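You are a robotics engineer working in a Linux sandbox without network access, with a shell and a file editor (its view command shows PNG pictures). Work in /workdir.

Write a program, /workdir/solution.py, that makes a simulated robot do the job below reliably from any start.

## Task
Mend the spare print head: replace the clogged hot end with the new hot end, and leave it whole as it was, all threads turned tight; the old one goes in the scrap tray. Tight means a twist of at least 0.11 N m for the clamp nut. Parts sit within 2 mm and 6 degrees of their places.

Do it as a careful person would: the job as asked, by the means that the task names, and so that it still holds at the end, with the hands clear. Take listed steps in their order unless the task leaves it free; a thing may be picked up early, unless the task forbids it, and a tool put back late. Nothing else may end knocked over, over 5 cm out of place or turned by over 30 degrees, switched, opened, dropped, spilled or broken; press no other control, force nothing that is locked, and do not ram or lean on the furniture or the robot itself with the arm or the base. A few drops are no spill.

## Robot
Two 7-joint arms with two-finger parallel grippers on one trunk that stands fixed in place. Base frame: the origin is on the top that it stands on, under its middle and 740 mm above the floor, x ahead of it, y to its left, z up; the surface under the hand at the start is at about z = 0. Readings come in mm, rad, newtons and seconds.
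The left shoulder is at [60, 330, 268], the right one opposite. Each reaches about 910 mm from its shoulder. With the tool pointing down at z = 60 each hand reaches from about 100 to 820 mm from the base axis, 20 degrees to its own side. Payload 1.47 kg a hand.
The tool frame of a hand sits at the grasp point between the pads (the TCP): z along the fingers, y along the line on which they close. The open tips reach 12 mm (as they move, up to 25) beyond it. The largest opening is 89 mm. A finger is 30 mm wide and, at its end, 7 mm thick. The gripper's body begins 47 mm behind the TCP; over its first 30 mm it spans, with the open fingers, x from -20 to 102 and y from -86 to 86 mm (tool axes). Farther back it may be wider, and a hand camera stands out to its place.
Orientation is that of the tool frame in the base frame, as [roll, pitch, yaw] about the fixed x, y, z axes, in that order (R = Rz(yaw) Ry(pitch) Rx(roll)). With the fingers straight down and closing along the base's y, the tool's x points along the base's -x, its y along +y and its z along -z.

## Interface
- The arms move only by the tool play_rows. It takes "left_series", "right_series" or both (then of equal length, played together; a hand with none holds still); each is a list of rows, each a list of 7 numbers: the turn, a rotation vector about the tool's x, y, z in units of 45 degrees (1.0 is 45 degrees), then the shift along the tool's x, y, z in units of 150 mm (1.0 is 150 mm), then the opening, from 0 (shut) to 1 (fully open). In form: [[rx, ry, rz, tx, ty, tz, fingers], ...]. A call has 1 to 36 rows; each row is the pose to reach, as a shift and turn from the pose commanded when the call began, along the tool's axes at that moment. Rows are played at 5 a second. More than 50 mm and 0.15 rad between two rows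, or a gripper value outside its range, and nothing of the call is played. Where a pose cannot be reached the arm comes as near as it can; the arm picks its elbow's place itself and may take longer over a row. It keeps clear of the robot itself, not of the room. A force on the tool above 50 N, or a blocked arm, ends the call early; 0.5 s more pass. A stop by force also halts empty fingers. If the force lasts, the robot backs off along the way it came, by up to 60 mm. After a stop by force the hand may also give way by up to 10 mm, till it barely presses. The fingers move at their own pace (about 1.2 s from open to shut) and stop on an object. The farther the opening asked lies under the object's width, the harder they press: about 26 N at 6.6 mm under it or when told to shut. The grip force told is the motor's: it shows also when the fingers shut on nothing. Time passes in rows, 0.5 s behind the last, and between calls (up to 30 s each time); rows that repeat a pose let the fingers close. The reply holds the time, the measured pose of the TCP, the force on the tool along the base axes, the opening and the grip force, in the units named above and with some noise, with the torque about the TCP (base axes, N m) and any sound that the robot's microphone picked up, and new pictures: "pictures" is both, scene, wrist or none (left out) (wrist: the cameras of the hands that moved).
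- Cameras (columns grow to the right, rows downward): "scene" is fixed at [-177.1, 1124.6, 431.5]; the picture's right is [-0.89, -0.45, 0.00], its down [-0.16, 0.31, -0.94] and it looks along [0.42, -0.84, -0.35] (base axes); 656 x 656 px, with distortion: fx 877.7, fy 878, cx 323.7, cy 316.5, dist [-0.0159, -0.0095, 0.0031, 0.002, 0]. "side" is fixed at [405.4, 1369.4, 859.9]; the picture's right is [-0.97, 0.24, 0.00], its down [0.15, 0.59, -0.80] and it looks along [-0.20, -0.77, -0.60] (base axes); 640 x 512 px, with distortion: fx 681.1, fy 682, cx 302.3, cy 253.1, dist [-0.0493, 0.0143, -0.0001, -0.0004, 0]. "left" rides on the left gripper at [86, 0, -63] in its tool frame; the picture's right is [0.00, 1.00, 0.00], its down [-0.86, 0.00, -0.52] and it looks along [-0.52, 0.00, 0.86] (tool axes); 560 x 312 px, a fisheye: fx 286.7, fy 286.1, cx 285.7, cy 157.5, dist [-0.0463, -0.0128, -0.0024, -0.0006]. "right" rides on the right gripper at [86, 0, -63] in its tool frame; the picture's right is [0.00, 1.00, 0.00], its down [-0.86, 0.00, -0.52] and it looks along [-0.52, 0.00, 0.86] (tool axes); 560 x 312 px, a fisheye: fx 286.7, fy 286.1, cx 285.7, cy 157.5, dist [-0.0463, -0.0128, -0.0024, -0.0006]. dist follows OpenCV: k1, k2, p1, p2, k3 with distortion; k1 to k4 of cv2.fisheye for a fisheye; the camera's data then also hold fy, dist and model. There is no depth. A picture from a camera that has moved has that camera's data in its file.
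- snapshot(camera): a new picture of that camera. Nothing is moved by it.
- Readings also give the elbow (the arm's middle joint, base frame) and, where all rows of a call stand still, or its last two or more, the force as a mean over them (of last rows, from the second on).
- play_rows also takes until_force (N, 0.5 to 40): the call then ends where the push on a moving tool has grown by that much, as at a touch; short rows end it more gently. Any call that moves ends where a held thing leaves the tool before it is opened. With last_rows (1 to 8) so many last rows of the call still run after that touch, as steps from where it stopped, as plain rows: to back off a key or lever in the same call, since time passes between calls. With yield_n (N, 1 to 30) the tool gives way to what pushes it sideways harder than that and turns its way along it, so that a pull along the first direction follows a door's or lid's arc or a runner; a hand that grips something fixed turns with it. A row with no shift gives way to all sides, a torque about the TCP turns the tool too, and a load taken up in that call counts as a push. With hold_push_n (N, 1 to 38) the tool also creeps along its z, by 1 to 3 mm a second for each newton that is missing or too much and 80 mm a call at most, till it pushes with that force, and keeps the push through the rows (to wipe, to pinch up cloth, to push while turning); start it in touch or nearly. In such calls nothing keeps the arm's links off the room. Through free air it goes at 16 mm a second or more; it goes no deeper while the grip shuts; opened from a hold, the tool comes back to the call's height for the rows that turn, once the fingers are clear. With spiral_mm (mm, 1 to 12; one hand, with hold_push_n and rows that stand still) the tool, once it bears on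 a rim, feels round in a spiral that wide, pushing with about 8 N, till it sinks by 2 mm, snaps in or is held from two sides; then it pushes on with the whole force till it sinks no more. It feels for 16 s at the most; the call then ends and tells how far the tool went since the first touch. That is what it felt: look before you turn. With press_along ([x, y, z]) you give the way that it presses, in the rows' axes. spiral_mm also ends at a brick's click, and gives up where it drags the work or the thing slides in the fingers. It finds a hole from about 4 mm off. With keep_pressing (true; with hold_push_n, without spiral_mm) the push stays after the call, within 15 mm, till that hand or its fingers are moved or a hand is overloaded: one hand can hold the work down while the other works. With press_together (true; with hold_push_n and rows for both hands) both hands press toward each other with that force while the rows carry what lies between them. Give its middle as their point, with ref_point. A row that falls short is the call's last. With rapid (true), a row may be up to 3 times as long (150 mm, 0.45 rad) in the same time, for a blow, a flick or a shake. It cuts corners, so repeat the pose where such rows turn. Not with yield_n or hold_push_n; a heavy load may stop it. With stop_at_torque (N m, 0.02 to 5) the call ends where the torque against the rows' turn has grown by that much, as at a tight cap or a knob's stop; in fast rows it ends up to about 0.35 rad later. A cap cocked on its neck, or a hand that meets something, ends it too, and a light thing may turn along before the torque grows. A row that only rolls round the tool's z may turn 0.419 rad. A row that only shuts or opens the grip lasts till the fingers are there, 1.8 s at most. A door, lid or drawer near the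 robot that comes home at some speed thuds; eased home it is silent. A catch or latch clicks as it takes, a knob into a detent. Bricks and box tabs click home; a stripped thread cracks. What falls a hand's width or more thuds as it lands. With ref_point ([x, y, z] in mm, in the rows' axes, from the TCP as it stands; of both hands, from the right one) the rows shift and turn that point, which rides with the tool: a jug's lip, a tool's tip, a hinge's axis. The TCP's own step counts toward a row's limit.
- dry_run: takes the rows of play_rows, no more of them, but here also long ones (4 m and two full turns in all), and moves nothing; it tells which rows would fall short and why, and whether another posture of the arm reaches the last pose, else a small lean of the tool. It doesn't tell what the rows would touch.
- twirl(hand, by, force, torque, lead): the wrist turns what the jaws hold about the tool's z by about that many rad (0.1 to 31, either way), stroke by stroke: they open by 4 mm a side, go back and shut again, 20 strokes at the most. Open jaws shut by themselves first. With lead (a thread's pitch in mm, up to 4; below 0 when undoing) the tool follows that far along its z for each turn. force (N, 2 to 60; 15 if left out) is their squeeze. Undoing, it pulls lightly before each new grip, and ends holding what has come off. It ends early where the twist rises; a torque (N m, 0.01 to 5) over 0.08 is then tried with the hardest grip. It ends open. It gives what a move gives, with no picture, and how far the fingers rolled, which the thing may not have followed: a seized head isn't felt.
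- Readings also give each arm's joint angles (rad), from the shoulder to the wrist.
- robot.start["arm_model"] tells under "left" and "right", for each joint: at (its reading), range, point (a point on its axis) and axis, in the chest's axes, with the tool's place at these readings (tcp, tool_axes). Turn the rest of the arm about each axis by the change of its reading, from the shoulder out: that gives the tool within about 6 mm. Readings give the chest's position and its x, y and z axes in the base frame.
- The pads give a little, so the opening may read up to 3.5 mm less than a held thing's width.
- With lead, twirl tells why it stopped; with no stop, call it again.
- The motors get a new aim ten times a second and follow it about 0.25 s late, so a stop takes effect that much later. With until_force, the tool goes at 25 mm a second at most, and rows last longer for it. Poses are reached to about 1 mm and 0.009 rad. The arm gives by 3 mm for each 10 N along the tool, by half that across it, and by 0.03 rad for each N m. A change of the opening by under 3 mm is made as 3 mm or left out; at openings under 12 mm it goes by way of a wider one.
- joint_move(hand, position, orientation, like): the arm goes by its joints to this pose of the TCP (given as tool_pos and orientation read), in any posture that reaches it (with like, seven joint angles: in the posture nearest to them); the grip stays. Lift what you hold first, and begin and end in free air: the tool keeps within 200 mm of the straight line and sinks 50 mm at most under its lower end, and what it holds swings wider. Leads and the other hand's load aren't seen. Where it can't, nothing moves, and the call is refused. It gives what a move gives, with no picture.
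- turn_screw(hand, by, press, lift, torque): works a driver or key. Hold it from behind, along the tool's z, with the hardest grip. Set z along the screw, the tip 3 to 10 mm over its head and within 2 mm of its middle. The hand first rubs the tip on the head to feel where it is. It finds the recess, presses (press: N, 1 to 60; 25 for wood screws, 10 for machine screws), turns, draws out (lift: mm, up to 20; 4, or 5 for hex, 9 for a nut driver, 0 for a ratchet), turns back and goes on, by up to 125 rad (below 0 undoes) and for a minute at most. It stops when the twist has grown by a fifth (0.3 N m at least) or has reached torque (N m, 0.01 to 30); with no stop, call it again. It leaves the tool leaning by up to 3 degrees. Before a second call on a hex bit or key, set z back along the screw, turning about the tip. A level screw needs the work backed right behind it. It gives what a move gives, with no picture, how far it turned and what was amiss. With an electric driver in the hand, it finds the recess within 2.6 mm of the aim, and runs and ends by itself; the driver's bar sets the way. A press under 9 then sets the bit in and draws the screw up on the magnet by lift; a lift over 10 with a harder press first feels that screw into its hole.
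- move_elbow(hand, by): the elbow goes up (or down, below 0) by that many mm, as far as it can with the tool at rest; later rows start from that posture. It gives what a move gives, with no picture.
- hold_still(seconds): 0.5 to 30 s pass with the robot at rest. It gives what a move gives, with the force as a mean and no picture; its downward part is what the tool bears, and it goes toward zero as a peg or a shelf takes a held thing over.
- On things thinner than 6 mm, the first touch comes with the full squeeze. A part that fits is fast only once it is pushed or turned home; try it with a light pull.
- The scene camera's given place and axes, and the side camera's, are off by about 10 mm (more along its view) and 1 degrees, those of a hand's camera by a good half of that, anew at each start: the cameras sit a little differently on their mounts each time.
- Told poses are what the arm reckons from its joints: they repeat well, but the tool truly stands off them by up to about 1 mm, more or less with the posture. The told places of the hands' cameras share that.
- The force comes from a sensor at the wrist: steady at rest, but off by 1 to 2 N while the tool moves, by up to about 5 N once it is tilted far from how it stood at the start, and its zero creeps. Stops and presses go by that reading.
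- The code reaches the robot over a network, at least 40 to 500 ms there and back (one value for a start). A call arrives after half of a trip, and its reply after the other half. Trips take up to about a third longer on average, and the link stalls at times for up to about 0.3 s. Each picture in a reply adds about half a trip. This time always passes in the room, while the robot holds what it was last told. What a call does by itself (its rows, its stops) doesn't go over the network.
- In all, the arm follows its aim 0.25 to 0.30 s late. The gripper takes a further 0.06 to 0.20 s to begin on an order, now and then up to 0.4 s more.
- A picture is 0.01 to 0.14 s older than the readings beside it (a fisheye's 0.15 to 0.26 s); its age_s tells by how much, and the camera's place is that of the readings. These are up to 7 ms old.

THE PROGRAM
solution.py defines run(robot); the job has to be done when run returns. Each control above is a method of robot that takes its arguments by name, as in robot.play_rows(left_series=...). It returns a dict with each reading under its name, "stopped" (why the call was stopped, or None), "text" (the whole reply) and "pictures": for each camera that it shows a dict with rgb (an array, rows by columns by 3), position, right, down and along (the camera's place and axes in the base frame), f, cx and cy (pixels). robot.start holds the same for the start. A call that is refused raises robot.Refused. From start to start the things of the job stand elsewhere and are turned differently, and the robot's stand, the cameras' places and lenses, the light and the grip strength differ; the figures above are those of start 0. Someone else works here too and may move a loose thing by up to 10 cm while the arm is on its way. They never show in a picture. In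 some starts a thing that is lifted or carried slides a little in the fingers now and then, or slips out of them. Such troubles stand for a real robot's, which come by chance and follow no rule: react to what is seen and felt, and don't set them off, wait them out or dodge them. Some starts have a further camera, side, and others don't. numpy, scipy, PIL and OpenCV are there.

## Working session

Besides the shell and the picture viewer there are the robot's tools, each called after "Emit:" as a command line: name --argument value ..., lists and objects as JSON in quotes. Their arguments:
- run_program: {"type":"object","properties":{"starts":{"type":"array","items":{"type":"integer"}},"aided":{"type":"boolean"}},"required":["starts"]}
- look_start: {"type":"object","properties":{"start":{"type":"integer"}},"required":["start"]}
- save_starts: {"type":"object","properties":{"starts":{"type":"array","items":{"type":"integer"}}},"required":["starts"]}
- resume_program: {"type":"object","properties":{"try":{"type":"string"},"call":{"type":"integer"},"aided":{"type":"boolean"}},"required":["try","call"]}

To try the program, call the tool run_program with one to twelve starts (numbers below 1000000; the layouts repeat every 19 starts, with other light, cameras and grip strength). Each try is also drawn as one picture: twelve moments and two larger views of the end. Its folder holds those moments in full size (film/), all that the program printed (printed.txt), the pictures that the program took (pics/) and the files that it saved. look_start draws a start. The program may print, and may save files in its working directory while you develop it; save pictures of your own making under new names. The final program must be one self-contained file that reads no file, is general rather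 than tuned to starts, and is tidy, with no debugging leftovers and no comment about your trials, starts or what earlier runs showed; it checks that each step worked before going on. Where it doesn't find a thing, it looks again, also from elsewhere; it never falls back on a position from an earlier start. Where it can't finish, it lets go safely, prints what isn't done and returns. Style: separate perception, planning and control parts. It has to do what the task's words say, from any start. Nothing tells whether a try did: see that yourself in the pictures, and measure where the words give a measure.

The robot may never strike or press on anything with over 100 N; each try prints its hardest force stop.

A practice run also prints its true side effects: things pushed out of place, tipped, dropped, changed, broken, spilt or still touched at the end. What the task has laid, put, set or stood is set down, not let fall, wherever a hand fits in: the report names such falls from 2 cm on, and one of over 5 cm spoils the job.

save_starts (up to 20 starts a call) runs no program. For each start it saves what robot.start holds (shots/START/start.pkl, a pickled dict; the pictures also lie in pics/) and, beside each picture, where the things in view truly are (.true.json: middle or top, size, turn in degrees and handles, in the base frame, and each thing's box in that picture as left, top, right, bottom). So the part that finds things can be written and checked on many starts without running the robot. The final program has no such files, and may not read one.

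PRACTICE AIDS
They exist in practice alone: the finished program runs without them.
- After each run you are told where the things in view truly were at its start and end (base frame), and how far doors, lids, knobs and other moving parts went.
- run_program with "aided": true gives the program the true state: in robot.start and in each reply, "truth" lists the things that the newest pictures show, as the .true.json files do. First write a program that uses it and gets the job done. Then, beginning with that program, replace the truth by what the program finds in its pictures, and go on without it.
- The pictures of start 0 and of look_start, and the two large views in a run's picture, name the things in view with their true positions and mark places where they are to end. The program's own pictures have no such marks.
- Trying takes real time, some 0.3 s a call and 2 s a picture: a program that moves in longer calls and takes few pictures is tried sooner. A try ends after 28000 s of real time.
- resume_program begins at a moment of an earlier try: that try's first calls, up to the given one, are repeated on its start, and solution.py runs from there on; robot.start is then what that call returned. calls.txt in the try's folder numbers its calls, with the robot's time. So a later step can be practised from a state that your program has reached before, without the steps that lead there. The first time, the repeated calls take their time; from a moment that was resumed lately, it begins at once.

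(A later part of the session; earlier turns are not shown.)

View /workdir/v/leaf.jpg

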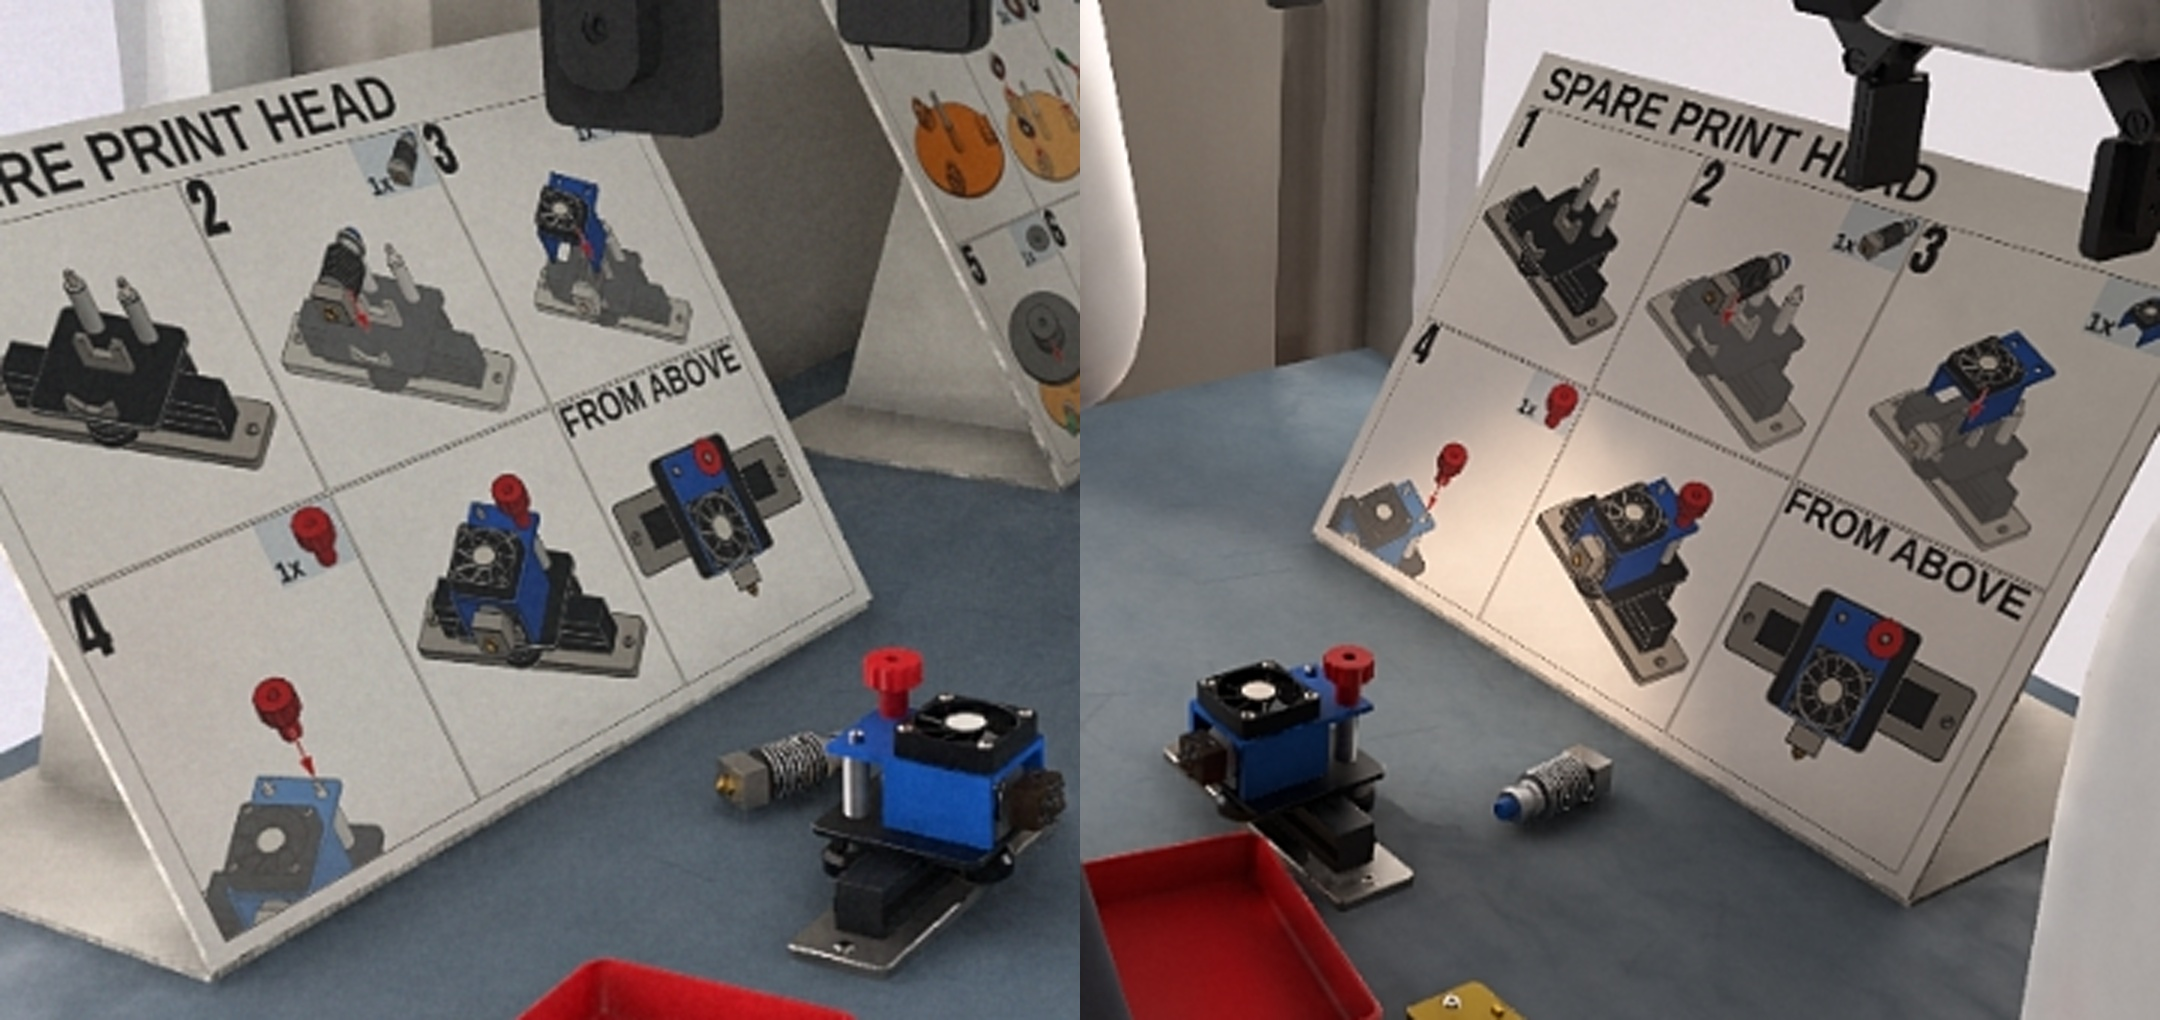

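View /workdir/v/heads.jpg

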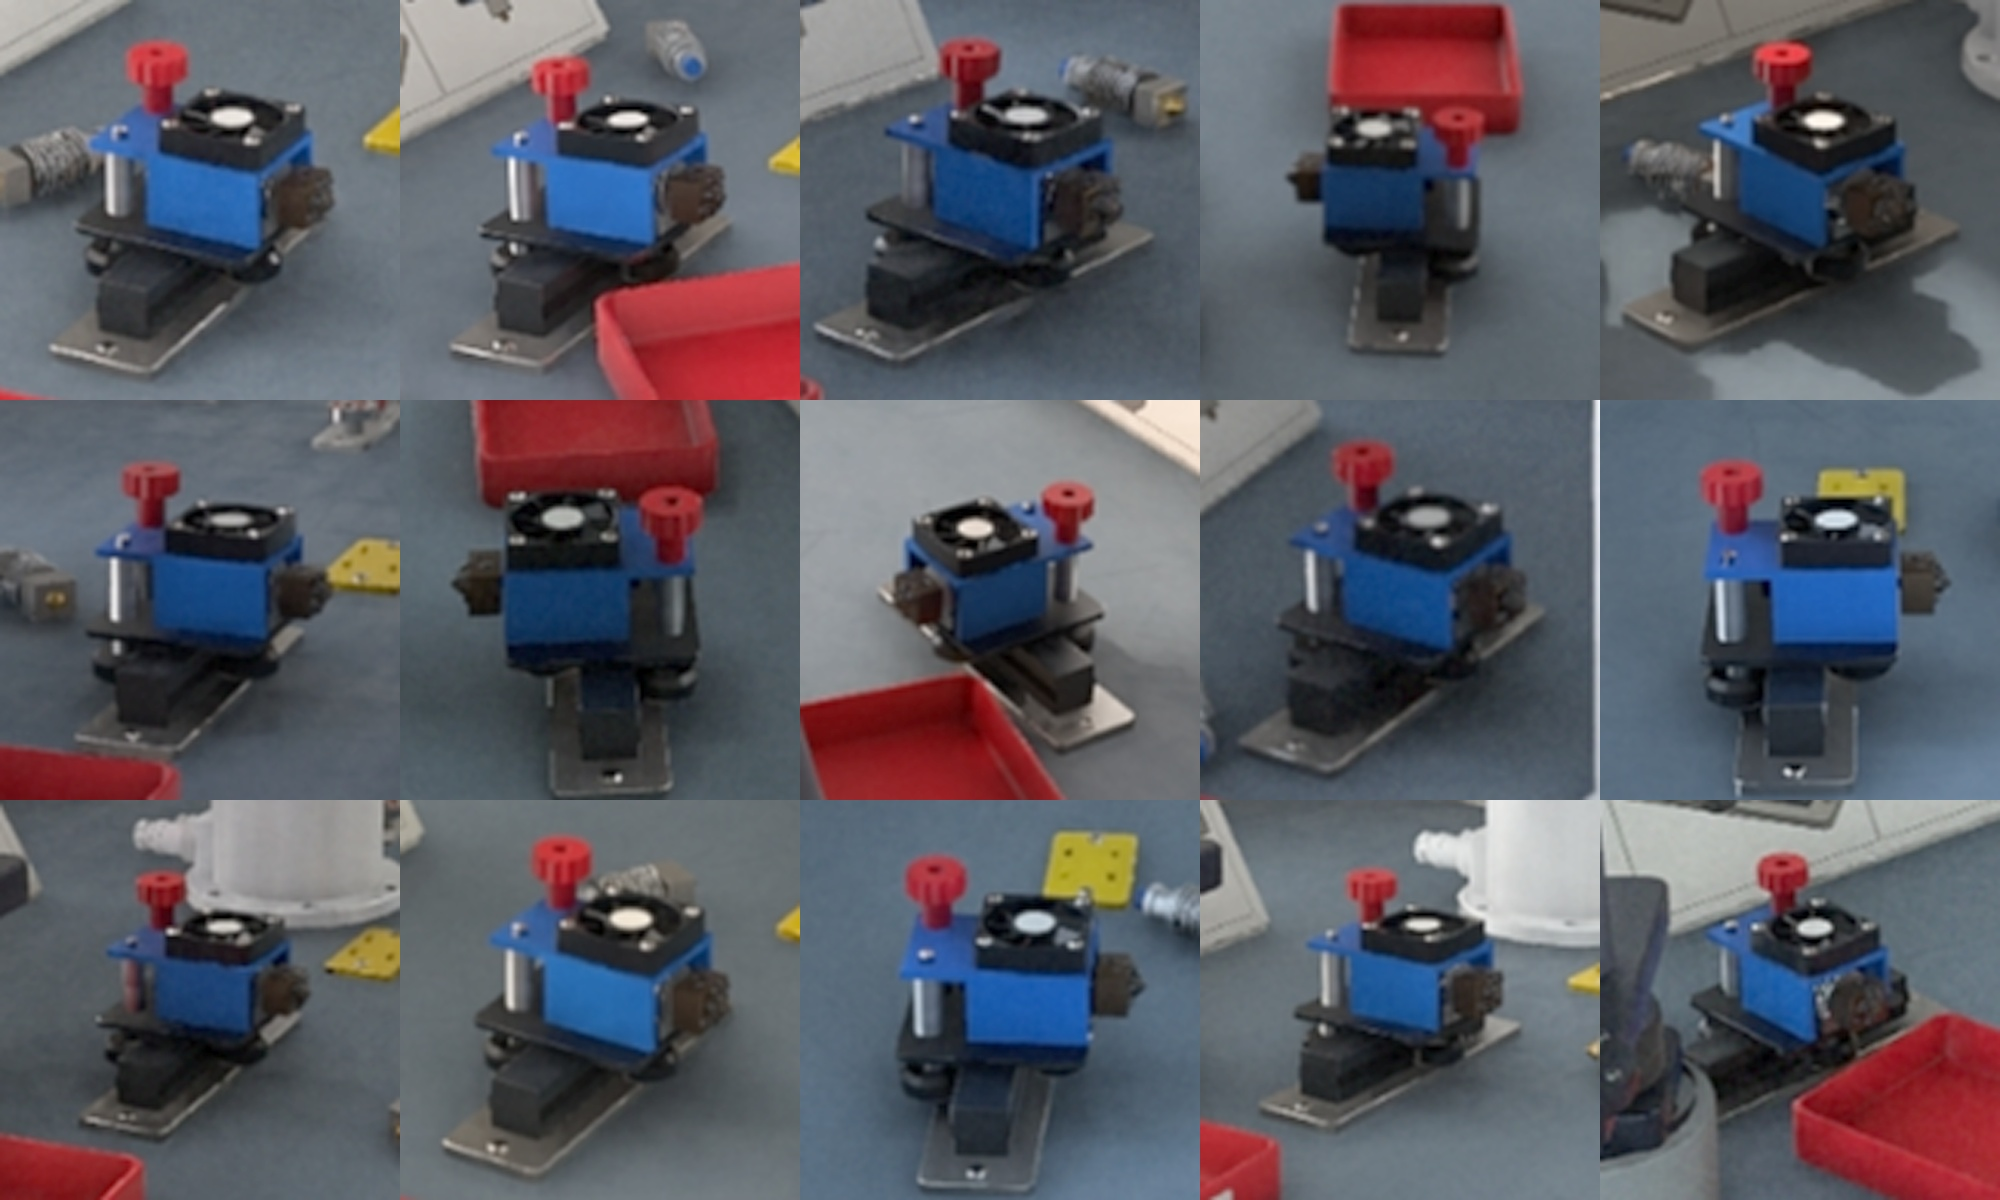

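```bash
mkdir -p /workdir/dev && cd /workdir/dev && cat > base.py <<'E'
import numpy as np, cv2, pickle
from scipy.spatial.transform import Rotation as Rot

def pose(p, R):
    T = np.eye(4); T[:3, :3] = R; T[:3, 3] = p
    return T
def rz(a): return Rot.from_euler('z', a).as_matrix()
def down(yaw_deg, tilt_deg=0):
    """tool pointing down, its x axis (camera side) toward yaw; tilt about tool y"""
    return rz(np.radians(yaw_deg)) @ np.diag([1., -1, -1]) @ Rot.from_euler('y', np.radians(tilt_deg)).as_matrix()
def tool(r, s):
    return pose(r[s + '_tool_pos'], Rot.from_euler('xyz', r[s + '_orientation']).as_matrix())
CAM = np.array([86., 0, -63]); ALONG = np.array([-0.5188, 0, 0.8549])
def view(target, yaw, dist, tilt=0):
    R = down(yaw, tilt)
    return pose(np.array(target) - R @ (CAM + dist * ALONG), R)

class Arm:
    def __init__(self, robot, side):
        self.robot, self.side = robot, side
        self.r = robot.start; self.grip = min(1., self.r[side + '_grip_width'] / 88.7); self.log = []
    @property
    def T(self): return tool(self.r, self.side)
    @property
    def q(self): return np.array(self.r[self.side + '_joint angles'])
    def rows(self, T1, step=40, astep=0.14, T0=None):
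        T0 = self.T if T0 is None else T0
        D = np.linalg.inv(T0) @ T1
        rv = Rot.from_matrix(D[:3, :3]).as_rotvec(); t = D[:3, 3]
        n = int(max(1, np.ceil(np.linalg.norm(t) / step), np.ceil(np.linalg.norm(rv) / astep)))
        return [[*(rv * k / n / (np.pi / 4)), *(t * k / n / 150), self.grip] for k in range(1, n + 1)]
    def play(self, rows, **kw):
        self.r = self.robot.play_rows(**{self.side + '_series': [[float(v) for v in r] for r in rows]}, **kw)
        return self.r
    def move(self, T1, step=40, **kw):
        rows = self.rows(T1, step)
        while len(rows) > 35:
            self.play(rows[:30]); rows = self.rows(T1, step)
        self.play(rows + rows[-1:], **kw)
        e = np.linalg.inv(T1) @ self.T
        print('move', np.round(T1[:3, 3], 1), 'err', np.round(e[:3, 3], 1), round(np.linalg.norm(Rot.from_matrix(e[:3, :3]).as_rotvec()), 4), 'F', self.r[self.side + '_wrist_force'], self.r['stopped'], 't', self.r['time'])
        return self.r
    def fingers(self, w, **kw):
        self.grip = w / 88.7
        self.play([[0, 0, 0, 0, 0, 0, min(1, self.grip)]] * 3, **kw)
        self.grip = min(1, self.grip)
        print('fingers', w, self.r[self.side + '_grip_width'], self.r[self.side + '_grip_force'], 'F', self.r[self.side + '_wrist_force'], self.r[self.side + '_moment'], self.r[self.side + '_tool_pos'])
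    def snap(self, name, cam=None):
        r = self.robot.snapshot(camera=cam or self.side)
        if not self.log: print({k: v for k, v in r.items() if k != 'pictures'})
        self.log.append(dict(name=name, pic=r['pictures'][cam or self.side], T=self.T, q=self.q, width=self.r[self.side + '_grip_width'], truth=r.get('truth')))
        pickle.dump(self.log, open(f'log_{self.side}.pkl', 'wb'))
        return r
E
cat > e1.py <<'E'
def run(robot):
    a = Arm(robot, 'right')
    H = np.array([228., 170, 50])
    a.move(pose([330, 100, 300], down(180)))
    print(a.r['text'])
    a.move(view([228,170,0], 180, 350)); a.snap('high')
    for yaw in (180, 225, 270, 315):
        a.move(view(H, yaw, 200)); a.move(view(H, yaw, 135)); a.snap(f'y{yaw}'); a.move(view(H, yaw, 200))
    a.move(view(H, 270, 200));
    a.move(view(H, 270, 120, -25)); a.snap('t')
    a.move(view(H, 270, 200));
    a.move(view(H, 180, 200));
    for yaw in (135, 90):
        a.move(view(H, yaw, 200)); a.move(view(H, yaw, 135)); a.snap(f'y{yaw}'); a.move(view(H, yaw, 200))
    a.move(view(H, 180, 250));
    a.move(view([230,10,0], 225, 250));
    a.move(view([230,10,0], 225, 130)); a.snap('plate')
    a.move(view([230,10,0], 225, 250));
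    a.move(view([117,197,11], 300, 250));
    a.move(view([117,197,11], 300, 180)); a.snap('new')
    a.snap('s', 'scene'); a.snap('s', 'side')
E
cat base.py e1.py > ../solution.py
```

```text
(no output)
```

Emit:
run_program --starts '[9]' --aided true

```text
start 9: the program ran to its end; ended at 50 s after 42 calls; force stops 0; side effects: none; picture: runs/002_start9/film.png
truly, at the start (base frame, mm): new hot end middle [117.0, 197.0, 11.0], turned 85.0 degrees; fan shroud middle [228.0, 170.0, 50.0], turned -90.0 degrees; clamp nut middle [253.0, 156.0, 70.0], turned -90.0 degrees; clogged hot end middle [209.0, 170.0, 44.0], turned -90.0 degrees; scrap top [230.0, 370.0, 4.0], turned -87.0 degrees; leaflet middle [453.0, 274.0, 133.0], turned -75.0 degrees; scrap tray middle [230.0, 370.0, 13.0], turned -87.0 degrees; ball bearing middle [290.0, -214.0, 16.0], turned -90.0 degrees
truly, at the end (base frame, mm): new hot end middle [117.0, 197.0, 11.0], turned 85.0 degrees; fan shroud middle [228.0, 170.0, 50.0], turned -90.0 degrees; clamp nut middle [253.0, 156.0, 70.0], turned -90.0 degrees; clogged hot end middle [209.0, 170.0, 44.0], turned -90.0 degrees; scrap top [230.0, 370.0, 4.0], turned -87.0 degrees; scrap tray middle [230.0, 370.0, 13.0], turned -87.0 degrees; leaflet middle [453.0, 274.0, 133.0], turned -75.0 degrees; ball bearing middle [290.0, -214.0, 16.0], turned -90.0 degrees; axle pin middle [141.0, -230.0, 7.0], turned -170.0 degrees
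0], 'size': [420.0, 193.0, 265.0], 'yaw': -75.0, 'tilt': 0, 'foot_top_z': [0.0, 265.0]}]}
move [210.2 170.  158. ] err [ 0.5  0.6 -0.4] 0.0017 F [-0.1, 0.0, 0.0] None t 7.0
move [244.  170.  102.4] err [-0.6  0.1  0.2] 0.0007 F [-0.1, 0.0, 0.2] None t 8.4
move [210.2 170.  158. ] err [ 0.6 -1.   0.4] 0.0007 F [-0.2, -0.1, -0.2] None t 10.0
move [215.4 157.4 158. ] err [-0.7  0.2 -0.5] 0.0038 F [-0.2, -0.1, -0.1] None t 12.1
move [239.3 181.3 102.4] err [0.9 0.4 1. ] 0.0032 F [-0.1, 0.0, 0.0] None t 13.4
move [215.4 157.4 158. ] err [-0.2  0.1 -0. ] 0.003 F [-0.1, 0.1, 0.0] None t 15.0
move [228.  152.2 158. ] err [-0.6 -0.6 -1.7] 0.0068 F [-0.2, -0.1, 0.0] None t 17.1
move [228.  186.  102.4] err [0.8 0.7 1.8] 0.0059 F [0.0, -0.1, 0.0] None t 18.4
move [228.  152.2 158. ] err [-0.5  0.2 -0.5] 0.0038 F [-0.2, -0.1, -0.2] None t 20.2
move [240.6 157.4 158. ] err [-2.6  6.8 -0.1] 0.4006 F [-0.1, -0.1, 0.0] None t 21.8
move [216.7 181.3 102.4] err [ 30.6   7.3 -55.7] 0.3996 F [-0.2, -0.2, 0.0] None t 22.7
move [240.6 157.4 158. ] err [-3.1  7.3 -0.1] 0.3996 F [-0.3, -0.1, -0.1] None t 23.9
move [228.  152.2 158. ] err [ 0.3  0.  -0. ] 0.0047 F [-0.2, 0.0, -0.1] None t 25.4
move [228.  174.8  95.9] err [ 0.   0.  -0.1] 0.0047 F [-0.8, 0.1, -0.3] None t 27.1
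move [228.  152.2 158. ] err [ 0.1 -0.2  0.1] 0.0088 F [-0.1, -0.1, 0.0] None t 29.1
move [210.2 170.  158. ] err [-0.2  0.2 -0. ] 0.0046 F [-0.2, 0.1, 0.0] None t 32.5
move [215.4 182.6 158. ] err [-2.9 -6.6 -0.1] 0.4208 F [0.0, -0.3, -0.1] None t 34.0
move [239.3 158.7 102.4] err [-0.2  0.6  0.3] 0.0056 F [-0.3, -0.3, 0.0] None t 35.7
move [215.4 182.6 158. ] err [-12.7  -0.1  21.6] 0.0057 F [-0.1, -0.3, 0.1] None t 37.1
move [228.  187.8 158. ] err [-14.5  -3.5  21.8] 0.7832 F [-0.2, -0.4, 0.0] None t 38.0
move [228.  154.  102.4] err [-0.5  0.3  0.2] 0.0048 F [-0.1, -0.2, -0.1] None t 40.1
move [228.  187.8 158. ] err [ 0.6 -0.5 -0.7] 0.0068 F [-0.2, -0.3, -0.1] None t 41.8
move [184.3 170.  200.7] err [-35.6  14.5  33.9] 1.2776 F [-0.2, -0.2, -0.2] None t 43.1
move [199.1 -20.9 150.7] err [-160.1  130.5  -15.9] 2.065 F [-0.1, -0.2, -0.2] None t 44.0
move [243.1  23.1  48.1] err [ -97.8  130.5 -118.5] 2.065 F [-0.2, -0.2, -0.2] None t 44.9
move [199.1 -20.9 150.7] err [-160.1  130.5  -15.9] 2.065 F [-0.1, -0.3, -0.1] None t 46.1
move [138.9 159.2 161.7] err [ 12.7 -57.6  -3. ] 2.0142 F [-0.1, -0.1, -0.1] None t 48.2
move [120.7 190.6 101.9] err [ 48.8 -57.6 -62.7] 2.0022 F [-0.1, -0.2, -0.1] None t 49.2
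```

```bash
cd /workdir && ls runs/002_start9 runs/002_start9/*/ && cat runs/002_start9/calls.txt | cut -c1-400 && head -c 3000 runs/002_start9/printed.txt
```

```text
runs/002_start9:
calls.txt
film
film.png
log_right.pkl
pics
printed.txt
solution.py

runs/002_start9/film/:
00_0s.png
01_7s.png
02_12s.png
03_17s.png
04_23s.png
05_29s.png
06_29s.png
07_36s.png
08_42s.png
09_48s.png
10_50s.png
11_50s.png

runs/002_start9/pics/:
000_left.json
000_left.png
000_right.json
000_right.png
000_scene.json
000_scene.png
000_side.json
000_side.png
003_right.json
003_right.png
007_right.json
007_right.png
012_right.json
012_right.png
017_right.json
017_right.png
022_right.json
022_right.png
026_right.json
026_right.png
033_right.json
033_right.png
037_right.json
037_right.png
043_right.json
043_right.png
048_right.json
048_right.png
049_scene.json
049_scene.png
050_side.json
050_side.png
1 1.9 s play_rows
2 4.4 s play_rows
3 4.6 s snapshot
4 7.0 s play_rows
5 8.4 s play_rows
6 8.6 s snapshot
7 10.0 s play_rows
8 12.1 s play_rows
9 13.4 s play_rows
10 13.6 s snapshot
11 15.0 s play_rows
12 17.1 s play_rows
13 18.4 s play_rows
14 18.6 s snapshot
15 20.2 s play_rows
16 21.8 s play_rows
17 22.7 s play_rows
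18 22.8 s snapshot
19 23.9 s play_rows
20 25.4 s play_rows
21 27.1 s play_rows
22 27.3 s snapshot
23 29.1 s play_rows
24 32.5 s play_rows
25 34.0 s play_rows
26 35.7 s play_rows
27 35.9 s snapshot
28 37.1 s play_rows
29 38.0 s play_rows
30 40.1 s play_rows
31 40.3 s snapshot
32 41.8 s play_rows
33 43.1 s play_rows
34 44.0 s play_rows
35 44.9 s play_rows
36 45.1 s snapshot
37 46.1 s play_rows
38 48.2 s play_rows
39 49.2 s play_rows
40 49.3 s snapshot
41 49.6 s snapshot
42 49.9 s snapshot
move [330. 100. 300.] err [-0.1  0.2  0.5] 0.0017 F [0.0, 0.0, 0.2] None t 1.9
time: 1.9
left_tool_pos: [323.7, 473.4, 373.1]
left_orientation: [3.142, 0.0, -3.14]
left_wrist_force: [-0.1, -0.1, 0.1]
left_moment: [0.02, -0.01, 0.0]
left_grip_width: 88.8
left_grip_force: 0.0
left_joint angles: [-0.866, -0.611, 0.244, 2.15, 0.14, 1.588, 2.482]
left_elbow: [-12.1, 226.1, 537.0]
right_tool_pos: [330.1, 100.2, 299.5]
right_orientation: [-3.14, 0.0, 3.141]
right_wrist_force: [0.0, 0.0, 0.2]
right_moment: [0.01, 0.0, -0.01]
right_grip_width: 88.8
right_grip_force: 0.0
right_joint angles: [0.709, 0.103, 0.319, 1.717, -0.035, 1.326, -2.107]
right_elbow: [110.1, -266.1, 554.0]
right joints allow a turn about the tool's z of: [5.061, -0.873]
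chest position: [-0.0, -0.1, 267.9]
chest axes: [[1.0, 0.0, 0.0], [0.0, 1.0, 0.0], [0.0, 0.0, 1.0]]
move [132.4 170.  236.2] err [-38.7 -13.9 -13.1] 0.0007 F [0.0, -0.1, 0.2] None t 4.4
{'stopped': None, 'text': 'taken', 'taken': '', 'truth': [{'name': 'new hot end', 'centre': [117.0, 197.0, 11.0], 'size': [22.0, 67.0, 22.0], 'yaw': 85.0, 'tilt': 0, 'foot_top_z': [0.0, 22.0]}, {'name': 'fan shroud', 'centre': [228.0, 170.0, 50.0], 'size': [44.0, 66.0, 38.0], 'yaw': -90.0, 'tilt': 0, 'foot_top_z': [31.0, 69.0]}, {'name': 'clamp nut', 'centre': [253.0, 156.0, 70.0], 'size': [21.0, 21.0, 22.0], 'yaw': -90.0, 'tilt': 0, 'foot_top_z': [59.0, 81.0]}, {'name': 'clogged hot end', 'centre': [209.0, 170.0, 44.0], 'size': [22.0, 67.0, 22.0], 'yaw': -90.0, 'tilt': 0, 'foot_top_z': [33.0, 55.0]}, {'name': 'scrap', 'top': [230.0, 370.0, 4.0], 'size': [124.0, 94.0], 'yaw': -87.0}, {'name': 'scrap tray', 'centre': [230.0, 370.0, 13.0], 'size': [130.0, 100.0, 25.0], 'yaw': -87.0, 'tilt': 0, 'foot_top_z': [0.0, 25.0]}, {'name': 'leaflet', 'centre': [453.0, 274.0, 133.0], 'size': [420.0, 193.0, 265.0], 'yaw': -75.0, 'tilt': 0, 'foot_top_z': [0.0, 265.0]}]}
move [210.2 170.  158. ] err [ 0.5  0.6 -0.4] 0.0017 F [-0.1, 0.0, 0.0] None t 7.0
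move [244.  170.  102.4] err [-0.6  0.1  0.2] 0.0007 F [-0.1, 0.0, 0.2] None t 8.4
move [210.2 170.  158. ] err [ 0.6 -1.   0.4] 0.0007 F [-0.2, -0.1, -0.2] None t 10.0
move [215.4 157.4 158. ] err [-0.7  0.2 -0.5] 0.0038 F [-0.2, -0.1, -0.1] None t 12.1
move [239.3 181.3 102.4] err [0.9 0.4 1. ] 0.0032 F [-0.1, 0.0, 0.0] None t 13.4
move [215.4 157.4 158. ] err [-0.2  0.1 -0. ] 0.003 F [-0.1, 0.1, 0.0] None t 15.0
move [228.  152.2 158. ] err [-0.6 -0.6 -1.7] 0.0068 F [-0.2, -0.1, 0.0] None t 17.1
move [228.  186.  102.4] err [0.8 0.7 1.8] 0.0059 F [0.0, -0.1, 0.0] None t 18.4
move [228.  152.2 158. ] err [-0.5  0.2 -0.5] 0.0038 F [-0.2, -0.1, -0.2] None t 20.2
move [240.6 157.4 158. ] err [-2.6  6.8 -0.1] 0.4006 F [-0.1, -0.1, 0.0] None t 21.8
move [216.7 181.3 102.4] err [ 30.6   7.3 -55.7] 0.3996 F [-0.2, -0.2, 0.0] None t 22.7
move [240.6 157.4 158. ] err [-3.1  7.3 -0.1] 0.3996 F [-0.3, -0.1, -0.1] None t 23.9
move [228.  152.2 158. ] err [ 0.3  0.  -0. ] 0.0047 F [-0.2, 0.0, -0.1] None t 25.4
move 
```

View /workdir/runs/002_start9/film.png

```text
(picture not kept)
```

```bash
cd /workdir && python3 -c "
import pickle,cv2,numpy as np
L=pickle.load(open('runs/002_start9/log_right.pkl','rb'))
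for l in L: print(l['name'],l['q'],l['pic']['rgb'].shape)
ims=[cv2.resize(L[i]['pic']['rgb'][:,130:440,::-1],None,fx=2.1,fy=2.1,interpolation=cv2.INTER_CUBIC) for i in (1,2,3,5,6,7)]
M=np.vstack([np.hstack(ims[:3]),np.hstack(ims[3:])])
cv2.imwrite('v/a.jpg',(255*(M/255.)**0.7).astype(np.uint8))
"
```

```text
high [ 0.881  0.094  0.485  1.88  -0.047  1.18  -1.759] (312, 560, 3)
y180 [ 0.838  0.391  0.412  1.95  -0.206  0.843 -1.782] (312, 560, 3)
y225 [ 0.801  0.429  0.476  1.911 -0.255  0.86  -2.52 ] (312, 560, 3)
y270 [ 0.316  0.735  1.117  1.868 -0.764  1.049 -2.962] (312, 560, 3)
y315 [ 0.222  1.721  2.032  1.861 -1.595  2.054 -3.058] (312, 560, 3)
t [-0.145  1.78   1.719  2.236 -1.852  1.435 -2.66 ] (312, 560, 3)
y135 [ 0.086  1.372  1.648  1.895 -1.354  1.581 -0.37 ] (312, 560, 3)
y90 [ 0.072  1.318  1.623  1.939 -1.318  1.529  0.436] (312, 560, 3)
plate [ 0.194  1.271  1.714  1.758 -1.243  1.646  0.126] (312, 560, 3)
new [ 0.178  1.175  1.665  1.831 -1.164  1.555  1.072] (312, 560, 3)
s [ 0.178  1.175  1.665  1.831 -1.164  1.555  1.072] (656, 656, 3)
s [ 0.178  1.175  1.665  1.831 -1.164  1.555  1.072] (512, 640, 3)
```

View /workdir/v/a.jpg

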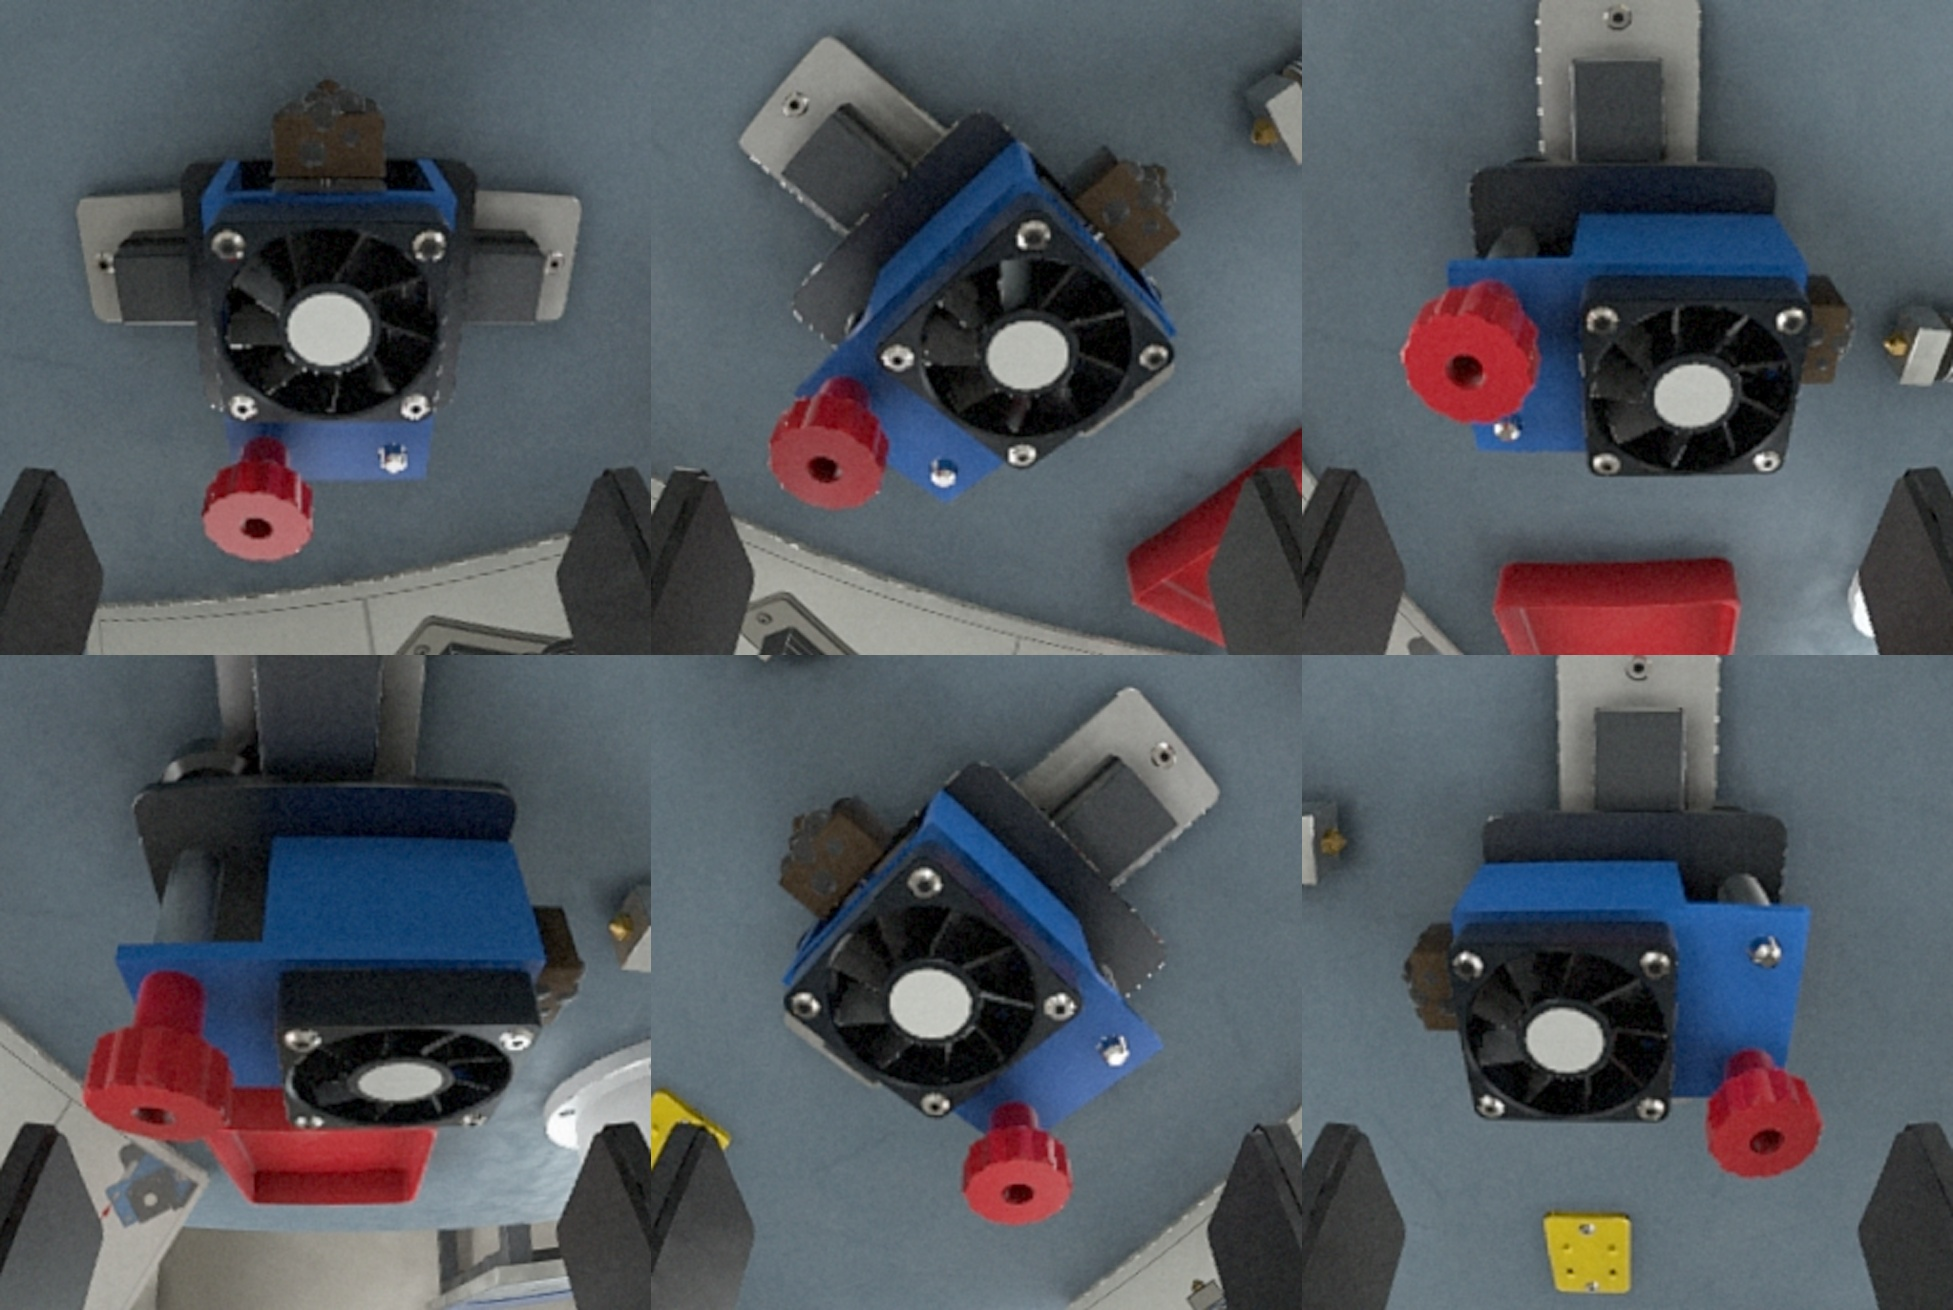

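```bash
cd /workdir/dev && cat > kin.py <<'E'
import numpy as np
UPPER = np.array([52.5, 0., 293.]); FORE = np.array([-77.5, 0., 342.5]); WRIST = np.array([-76., 0., 247.])
def rot(axis, a):
    a = np.asarray(a, float)
    R = np.zeros(a.shape + (3, 3)); i, j, k = axis, (axis + 1) % 3, (axis + 2) % 3
    R[..., i, i] = 1; R[..., j, j] = R[..., k, k] = np.cos(a); R[..., k, j] = np.sin(a); R[..., j, k] = -np.sin(a)
    return R
def wrap(a): return (a + np.pi) % (2 * np.pi) - np.pi
def mv(R, v): return np.einsum('...ij,...j->...i', R, v)
def tr(R): return np.swapaxes(R, -1, -2)
class Kin:
    def __init__(self, start, side):
        m = start['arm_model'][side]
        self.shoulder = np.array(start['chest position']) + np.array(m['point'][0])
        self.mirror = np.sign(m['axis'][0][2])
        self.sign = np.array([self.mirror, 1] * 3 + [self.mirror])
        self.lo, self.hi = np.array(m['range']).T
    def frames(self, q):
        q = np.asarray(q) * self.sign
        Rs = []; R = np.eye(3)
        for i in range(7):
            R = R @ rot(1 if i % 2 else 2, q[..., i]); Rs.append(R)
        S = np.broadcast_to(self.shoulder, q.shape[:-1] + (3,))
        E = S + Rs[2] @ UPPER; W = E + Rs[3] @ FORE; P = W + Rs[5] @ WRIST
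        Rs[6] = Rs[6] @ rot(2, np.pi)
        return Rs, [S, S, E, E, W, W, P]
    def fk(self, q):
        Rs, ps = self.frames(q)
        T = np.zeros(Rs[6].shape[:-2] + (4, 4)); T[..., :3, :3] = Rs[6]; T[..., :3, 3] = ps[6]; T[..., 3, 3] = 1
        return T
    def ik(self, T, roll):
        """all postures for wrist rolls: (..., 4, 7), nan where none"""
        q7 = np.asarray(roll) * self.mirror
        R6 = T[..., :3, :3] @ rot(2, -np.pi - q7)
        w = T[..., :3, 3] - R6 @ WRIST - self.shoulder
        q7 = np.broadcast_to(q7, w.shape[:-1])
        d = np.linalg.norm(w, axis=-1); a, b = np.linalg.norm(UPPER), np.linalg.norm(FORE)
        with np.errstate(invalid='ignore', divide='ignore'):
            q4 = np.arccos((d * d - a * a - b * b) / (2 * a * b)) + np.arctan2(UPPER[0], UPPER[2]) - np.arctan2(FORE[0], FORE[2])
            R34 = rot(1, q4)
            v = mv(tr(R34), UPPER) + FORE          # shoulder->wrist in link 4's frame
            u = mv(tr(R6), w)                       # the same in link 6's frame
            out = []
            for s in (1, -1):
                q5 = np.arcsin(-u[..., 1] / v[..., 0]); q5 = q5 if s > 0 else np.pi - q5
                v5 = mv(rot(2, -q5), v)
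                q6 = np.arctan2(v5[..., 0], v5[..., 2]) - np.arctan2(u[..., 0], u[..., 2])
                R3 = R6 @ rot(1, -q6) @ rot(2, -q5) @ tr(R34)
                for t in (1, -1):
                    q2 = t * np.arccos(np.clip(R3[..., 2, 2], -1, 1))
                    q1 = np.arctan2(t * R3[..., 1, 2], t * R3[..., 0, 2])
                    q3 = np.arctan2(t * R3[..., 2, 1], -t * R3[..., 2, 0])
                    out.append(np.stack([wrap(q1), q2, wrap(q3), q4, wrap(q5), wrap(q6), q7], -1))
        return np.stack(out, -2) * self.sign
E
cat > cam.py <<'E'
import numpy as np, cv2
def project(pic, P):
    P = np.asarray(P, float)
    X = (P - pic['position']) @ np.array([pic['right'], pic['down'], pic['along']]).T
    k = pic['dist']
    if pic['model'] == 'fisheye':
        r = np.hypot(X[..., 0], X[..., 1]); th = np.arctan2(r, X[..., 2]); t2 = th * th
        s = th * (1 + t2 * (k[0] + t2 * (k[1] + t2 * (k[2] + t2 * k[3])))) / np.maximum(r, 1e-9)
        x, y = X[..., 0] * s, X[..., 1] * s
    else:
        a, b = X[..., 0] / X[..., 2], X[..., 1] / X[..., 2]; r2 = a * a + b * b
        s = 1 + r2 * (k[0] + r2 * (k[1] + r2 * k[4]))
        x = a * s + 2 * k[2] * a * b + k[3] * (r2 + 2 * a * a); y = b * s + k[2] * (r2 + 2 * b * b) + 2 * k[3] * a * b
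    return np.stack([pic['cx'] + pic['f'] * x, pic['cy'] + pic['fy'] * y], -1)
def rays(pic, uv):
    uv = np.asarray(uv, float); x = (uv[..., 0] - pic['cx']) / pic['f']; y = (uv[..., 1] - pic['cy']) / pic['fy']; k = pic['dist']
    if pic['model'] == 'fisheye':
        r = np.maximum(np.hypot(x, y), 1e-9); th = r.copy()
        for _ in range(12):
            t2 = th * th; th = r / (1 + t2 * (k[0] + t2 * (k[1] + t2 * (k[2] + t2 * k[3]))))
        d = np.stack([x / r * np.sin(th), y / r * np.sin(th), np.cos(th)], -1)
    else:
        a, b = x, y
        for _ in range(8):
            r2 = a * a + b * b; s = 1 + r2 * (k[0] + r2 * (k[1] + r2 * k[4]))
            a, b = (x - 2 * k[2] * a * b - k[3] * (r2 + 2 * a * a)) / s, (y - k[2] * (r2 + 2 * b * b) - 2 * k[3] * a * b) / s
        d = np.stack([a, b, np.ones_like(a)], -1); d /= np.linalg.norm(d, axis=-1, keepdims=True)
    return d @ np.array([pic['right'], pic['down'], pic['along']])
def onplane(pic, uv, z):
    d = rays(pic, uv); return pic['position'] + d * ((z - pic['position'][2]) / d[..., 2])[..., None]
E
python3 - <<'E'
import pickle, numpy as np
from kin import *; from base import tool
np.set_printoptions(precision=3,suppress=True,linewidth=150)
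for i in (0,2,5,7,12):
    s=pickle.load(open(f'../shots/{i}/start.pkl','rb'))
    for side in('left','right'):
        k=Kin(s,side); q=np.array(s[side+'_joint angles']); T=k.fk(q); Tt=tool(s,side)
        print(i,side,q,(T-Tt)[:3,3],abs(T-Tt)[:3,:3].max(), k.frames(q)[1][2]-s[side+'_elbow'])
        sol=k.ik(T,q[6]); print('   ik',abs(sol-q).max(-1).min(), abs(k.fk(sol)-T).max())
s=pickle.load(open(f'../shots/9/start.pkl','rb')); k=Kin(s,'right')
for l in pickle.load(open('../runs/002_start9/log_right.pkl','rb'))[:10]:
    p=l['pic']; C=np.eye(4); C[:3,:3]=np.array([p['right'],p['down'],p['along']]).T; C[:3,3]=p['position']
    X=np.linalg.inv(l['T'])@C
    print((k.fk(l['q'])-l['T'])[:3,3], X[:3,3], X[:3,2], X[:3,0],p['f'],p['cx'],p['cy'],p['age_s'])
for i in range(19):
    s=pickle.load(open(f'../shots/{i}/start.pkl','rb'))
    for side in('left','right'):
        p=s['pictures'][side];C=np.eye(4); C[:3,:3]=np.array([p['right'],p['down'],p['along']]).T; C[:3,3]=p['position']
        X=np.linalg.inv(tool(s,side))@C
        if i<6: print(i,side,X[:3,3],X[:3,2],p['f'],p['fy'],p['cx'],p['cy'],p['dist'])
E
```

```text
0 left [-1.522 -0.253 -0.024  1.888 -0.005  1.506  1.597] [-0.106  0.025  0.091] 0.0010306736358351562 [-0.557  0.562 -0.49 ]
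   ik 6.106226635438361e-16 2.4158453015843406e-13
0 right [ 0.759  0.038  0.073  1.698 -0.003  1.403 -2.307] [ 0.673 -0.158  0.46 ] 0.002561015826253193 [ 0.402 -0.453 -0.201]
   ik 3.6637359812630166e-15 1.1368683772161603e-12
2 left [ 0.881 -0.045  0.099  1.674  0.005  1.51  -2.162] [ 0.288  0.303 -0.097] 0.0025784598702116774 [-0.378 -0.093  0.154]
   ik 3.802513859341161e-15 9.094947017729282e-13
2 right [-0.934 -0.674  0.463  2.199  0.281  1.562  2.576] [ 0.073 -0.182  0.151] 0.0019396692134555796 [-0.36   0.76   0.246]
   ik 8.326672684688674e-16 2.8421709430404007e-13
5 left [-0.555 -0.253  0.169  2.107  0.044  1.283  2.737] [-0.389  0.345 -0.051] 0.001059660707999622 [-0.195  0.351 -0.273]
   ik 4.440892098500626e-16 1.7053025658242404e-13
5 right [ 0.731  0.314  0.08   1.499 -0.026  1.328 -2.328] [ 0.523 -0.112  0.357] 0.001512842174099527 [-0.268 -0.029  0.31 ]
   ik 5.551115123125783e-16 3.979039320256561e-13
7 left [-1.159 -0.318  0.749  2.084  0.222  1.302  2.646] [-0.522  0.879 -0.027] 0.0017671139385882653 [-0.391  0.307  0.332]
   ik 6.661338147750939e-16 3.410605131648481e-13
7 right [ 0.653  0.243  0.11   1.421 -0.028  1.48  -2.379] [ 0.208 -0.126 -0.374] 0.0008681287197537032 [-0.477  0.185 -0.164]
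   ik 8.881784197001252e-16 5.115907697472721e-13
12 left [-1.515 -0.257 -0.03   1.922 -0.007  1.477  1.599] [ 0.332 -0.397 -0.724] 0.0011261687490539186 [ 0.205  0.403 -0.285]
   ik 9.43689570931383e-16 2.8421709430404007e-13
12 right [ 0.501  0.169  0.222  1.628 -0.038  1.349 -2.414] [ 0.262 -0.164 -0.562] 0.0011226078933506698 [0.151 0.156 0.212]
   ik 9.71445146547012e-16 2.8421709430404007e-13
[-0.478 -0.096 -0.459] [ 86.3     0.375 -63.2  ] [-0.517  0.     0.856] [0.001 1.    0.   ] 286.7 285.7 157.5 0.226
[-0.682 -0.395 -0.68 ] [ 86.5    -0.226 -63.   ] [-0.517  0.     0.856] [0.001 1.    0.   ] 286.7 285.7 157.5 0.217
[0.718 0.147 0.161] [ 86.056  -0.041 -63.   ] [-0.518 -0.001  0.855] [-0.     1.     0.001] 286.7 285.7 157.5 0.229
[ 0.069 -0.393 -0.144] [ 86.4     0.41  -63.399] [-0.518 -0.001  0.855] [0.001 1.    0.002] 286.7 285.7 157.5 0.208
[-0.296 -0.006 -0.242] [ 86.442  -0.197 -63.3  ] [-0.517 -0.001  0.856] [0.    1.    0.001] 286.7 285.7 157.5 0.223
[-0.532 -0.357 -0.732] [ 86.24   -0.239 -63.44 ] [-0.517 -0.     0.856] [-0.  1.  0.] 286.7 285.7 157.5 0.211
[-0.601 -0.076 -0.1  ] [ 86.283  -0.323 -63.472] [-0.516  0.001  0.857] [ 0.     1.    -0.001] 286.7 285.7 157.5 0.22
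[-0.482 -0.11  -0.644] [ 86.003  -0.497 -63.302] [-0.517  0.001  0.856] [0.002 1.    0.   ] 286.7 285.7 157.5 0.221
[ 0.241 -0.087 -0.197] [ 86.12   -0.259 -63.027] [-0.516  0.     0.856] [0. 1. 0.] 286.7 285.7 157.5 0.23
[ 0.001 -0.485 -0.786] [ 85.941  -0.057 -63.028] [-0.517 -0.     0.856] [0.001 1.    0.001] 286.7 285.7 157.5 0.218
0 left [ 87.001  -0.923 -63.2  ] [-0.519 -0.001  0.855] 286.7 286.1 285.7 157.5 [-0.046 -0.013 -0.002 -0.001]
0 right [ 86.4    -0.027 -63.2  ] [-0.519 -0.002  0.855] 286.7 286.1 285.7 157.5 [-0.046 -0.013 -0.002 -0.001]
1 left [ 86.701   0.811 -63.3  ] [-0.517 -0.001  0.856] 286.7 286.1 285.7 157.5 [-0.046 -0.013 -0.002 -0.001]
1 right [ 86.201  -0.362 -63.101] [-0.517 -0.001  0.856] 286.7 286.1 285.7 157.5 [-0.046 -0.013 -0.002 -0.001]
2 left [ 86.798  -0.926 -63.099] [-0.518  0.001  0.855] 286.7 286.1 285.7 157.5 [-0.046 -0.013 -0.002 -0.001]
2 right [ 86.1    -0.288 -63.   ] [-0.517  0.001  0.856] 286.7 286.1 285.7 157.5 [-0.046 -0.013 -0.002 -0.001]
3 left [ 85.301   0.949 -62.799] [-0.517 -0.002  0.856] 286.7 286.1 285.7 157.5 [-0.046 -0.013 -0.002 -0.001]
3 right [ 86.     -0.188 -62.8  ] [-0.517 -0.001  0.856] 286.7 286.1 285.7 157.5 [-0.046 -0.013 -0.002 -0.001]
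4 left [ 85.5     0.991 -63.1  ] [-0.517 -0.001  0.856] 286.7 286.1 285.7 157.5 [-0.046 -0.013 -0.002 -0.001]
4 right [ 86.4    -0.011 -63.1  ] [-0.517 -0.001  0.856] 286.7 286.1 285.7 157.5 [-0.046 -0.013 -0.002 -0.001]
5 left [ 85.173  -0.373 -63.37 ] [-0.517  0.002  0.856] 286.7 286.1 285.7 157.5 [-0.046 -0.013 -0.002 -0.001]
5 right [ 86.4     0.061 -63.   ] [-0.518 -0.     0.856] 286.7 286.1 285.7 157.5 [-0.046 -0.013 -0.002 -0.001]
```

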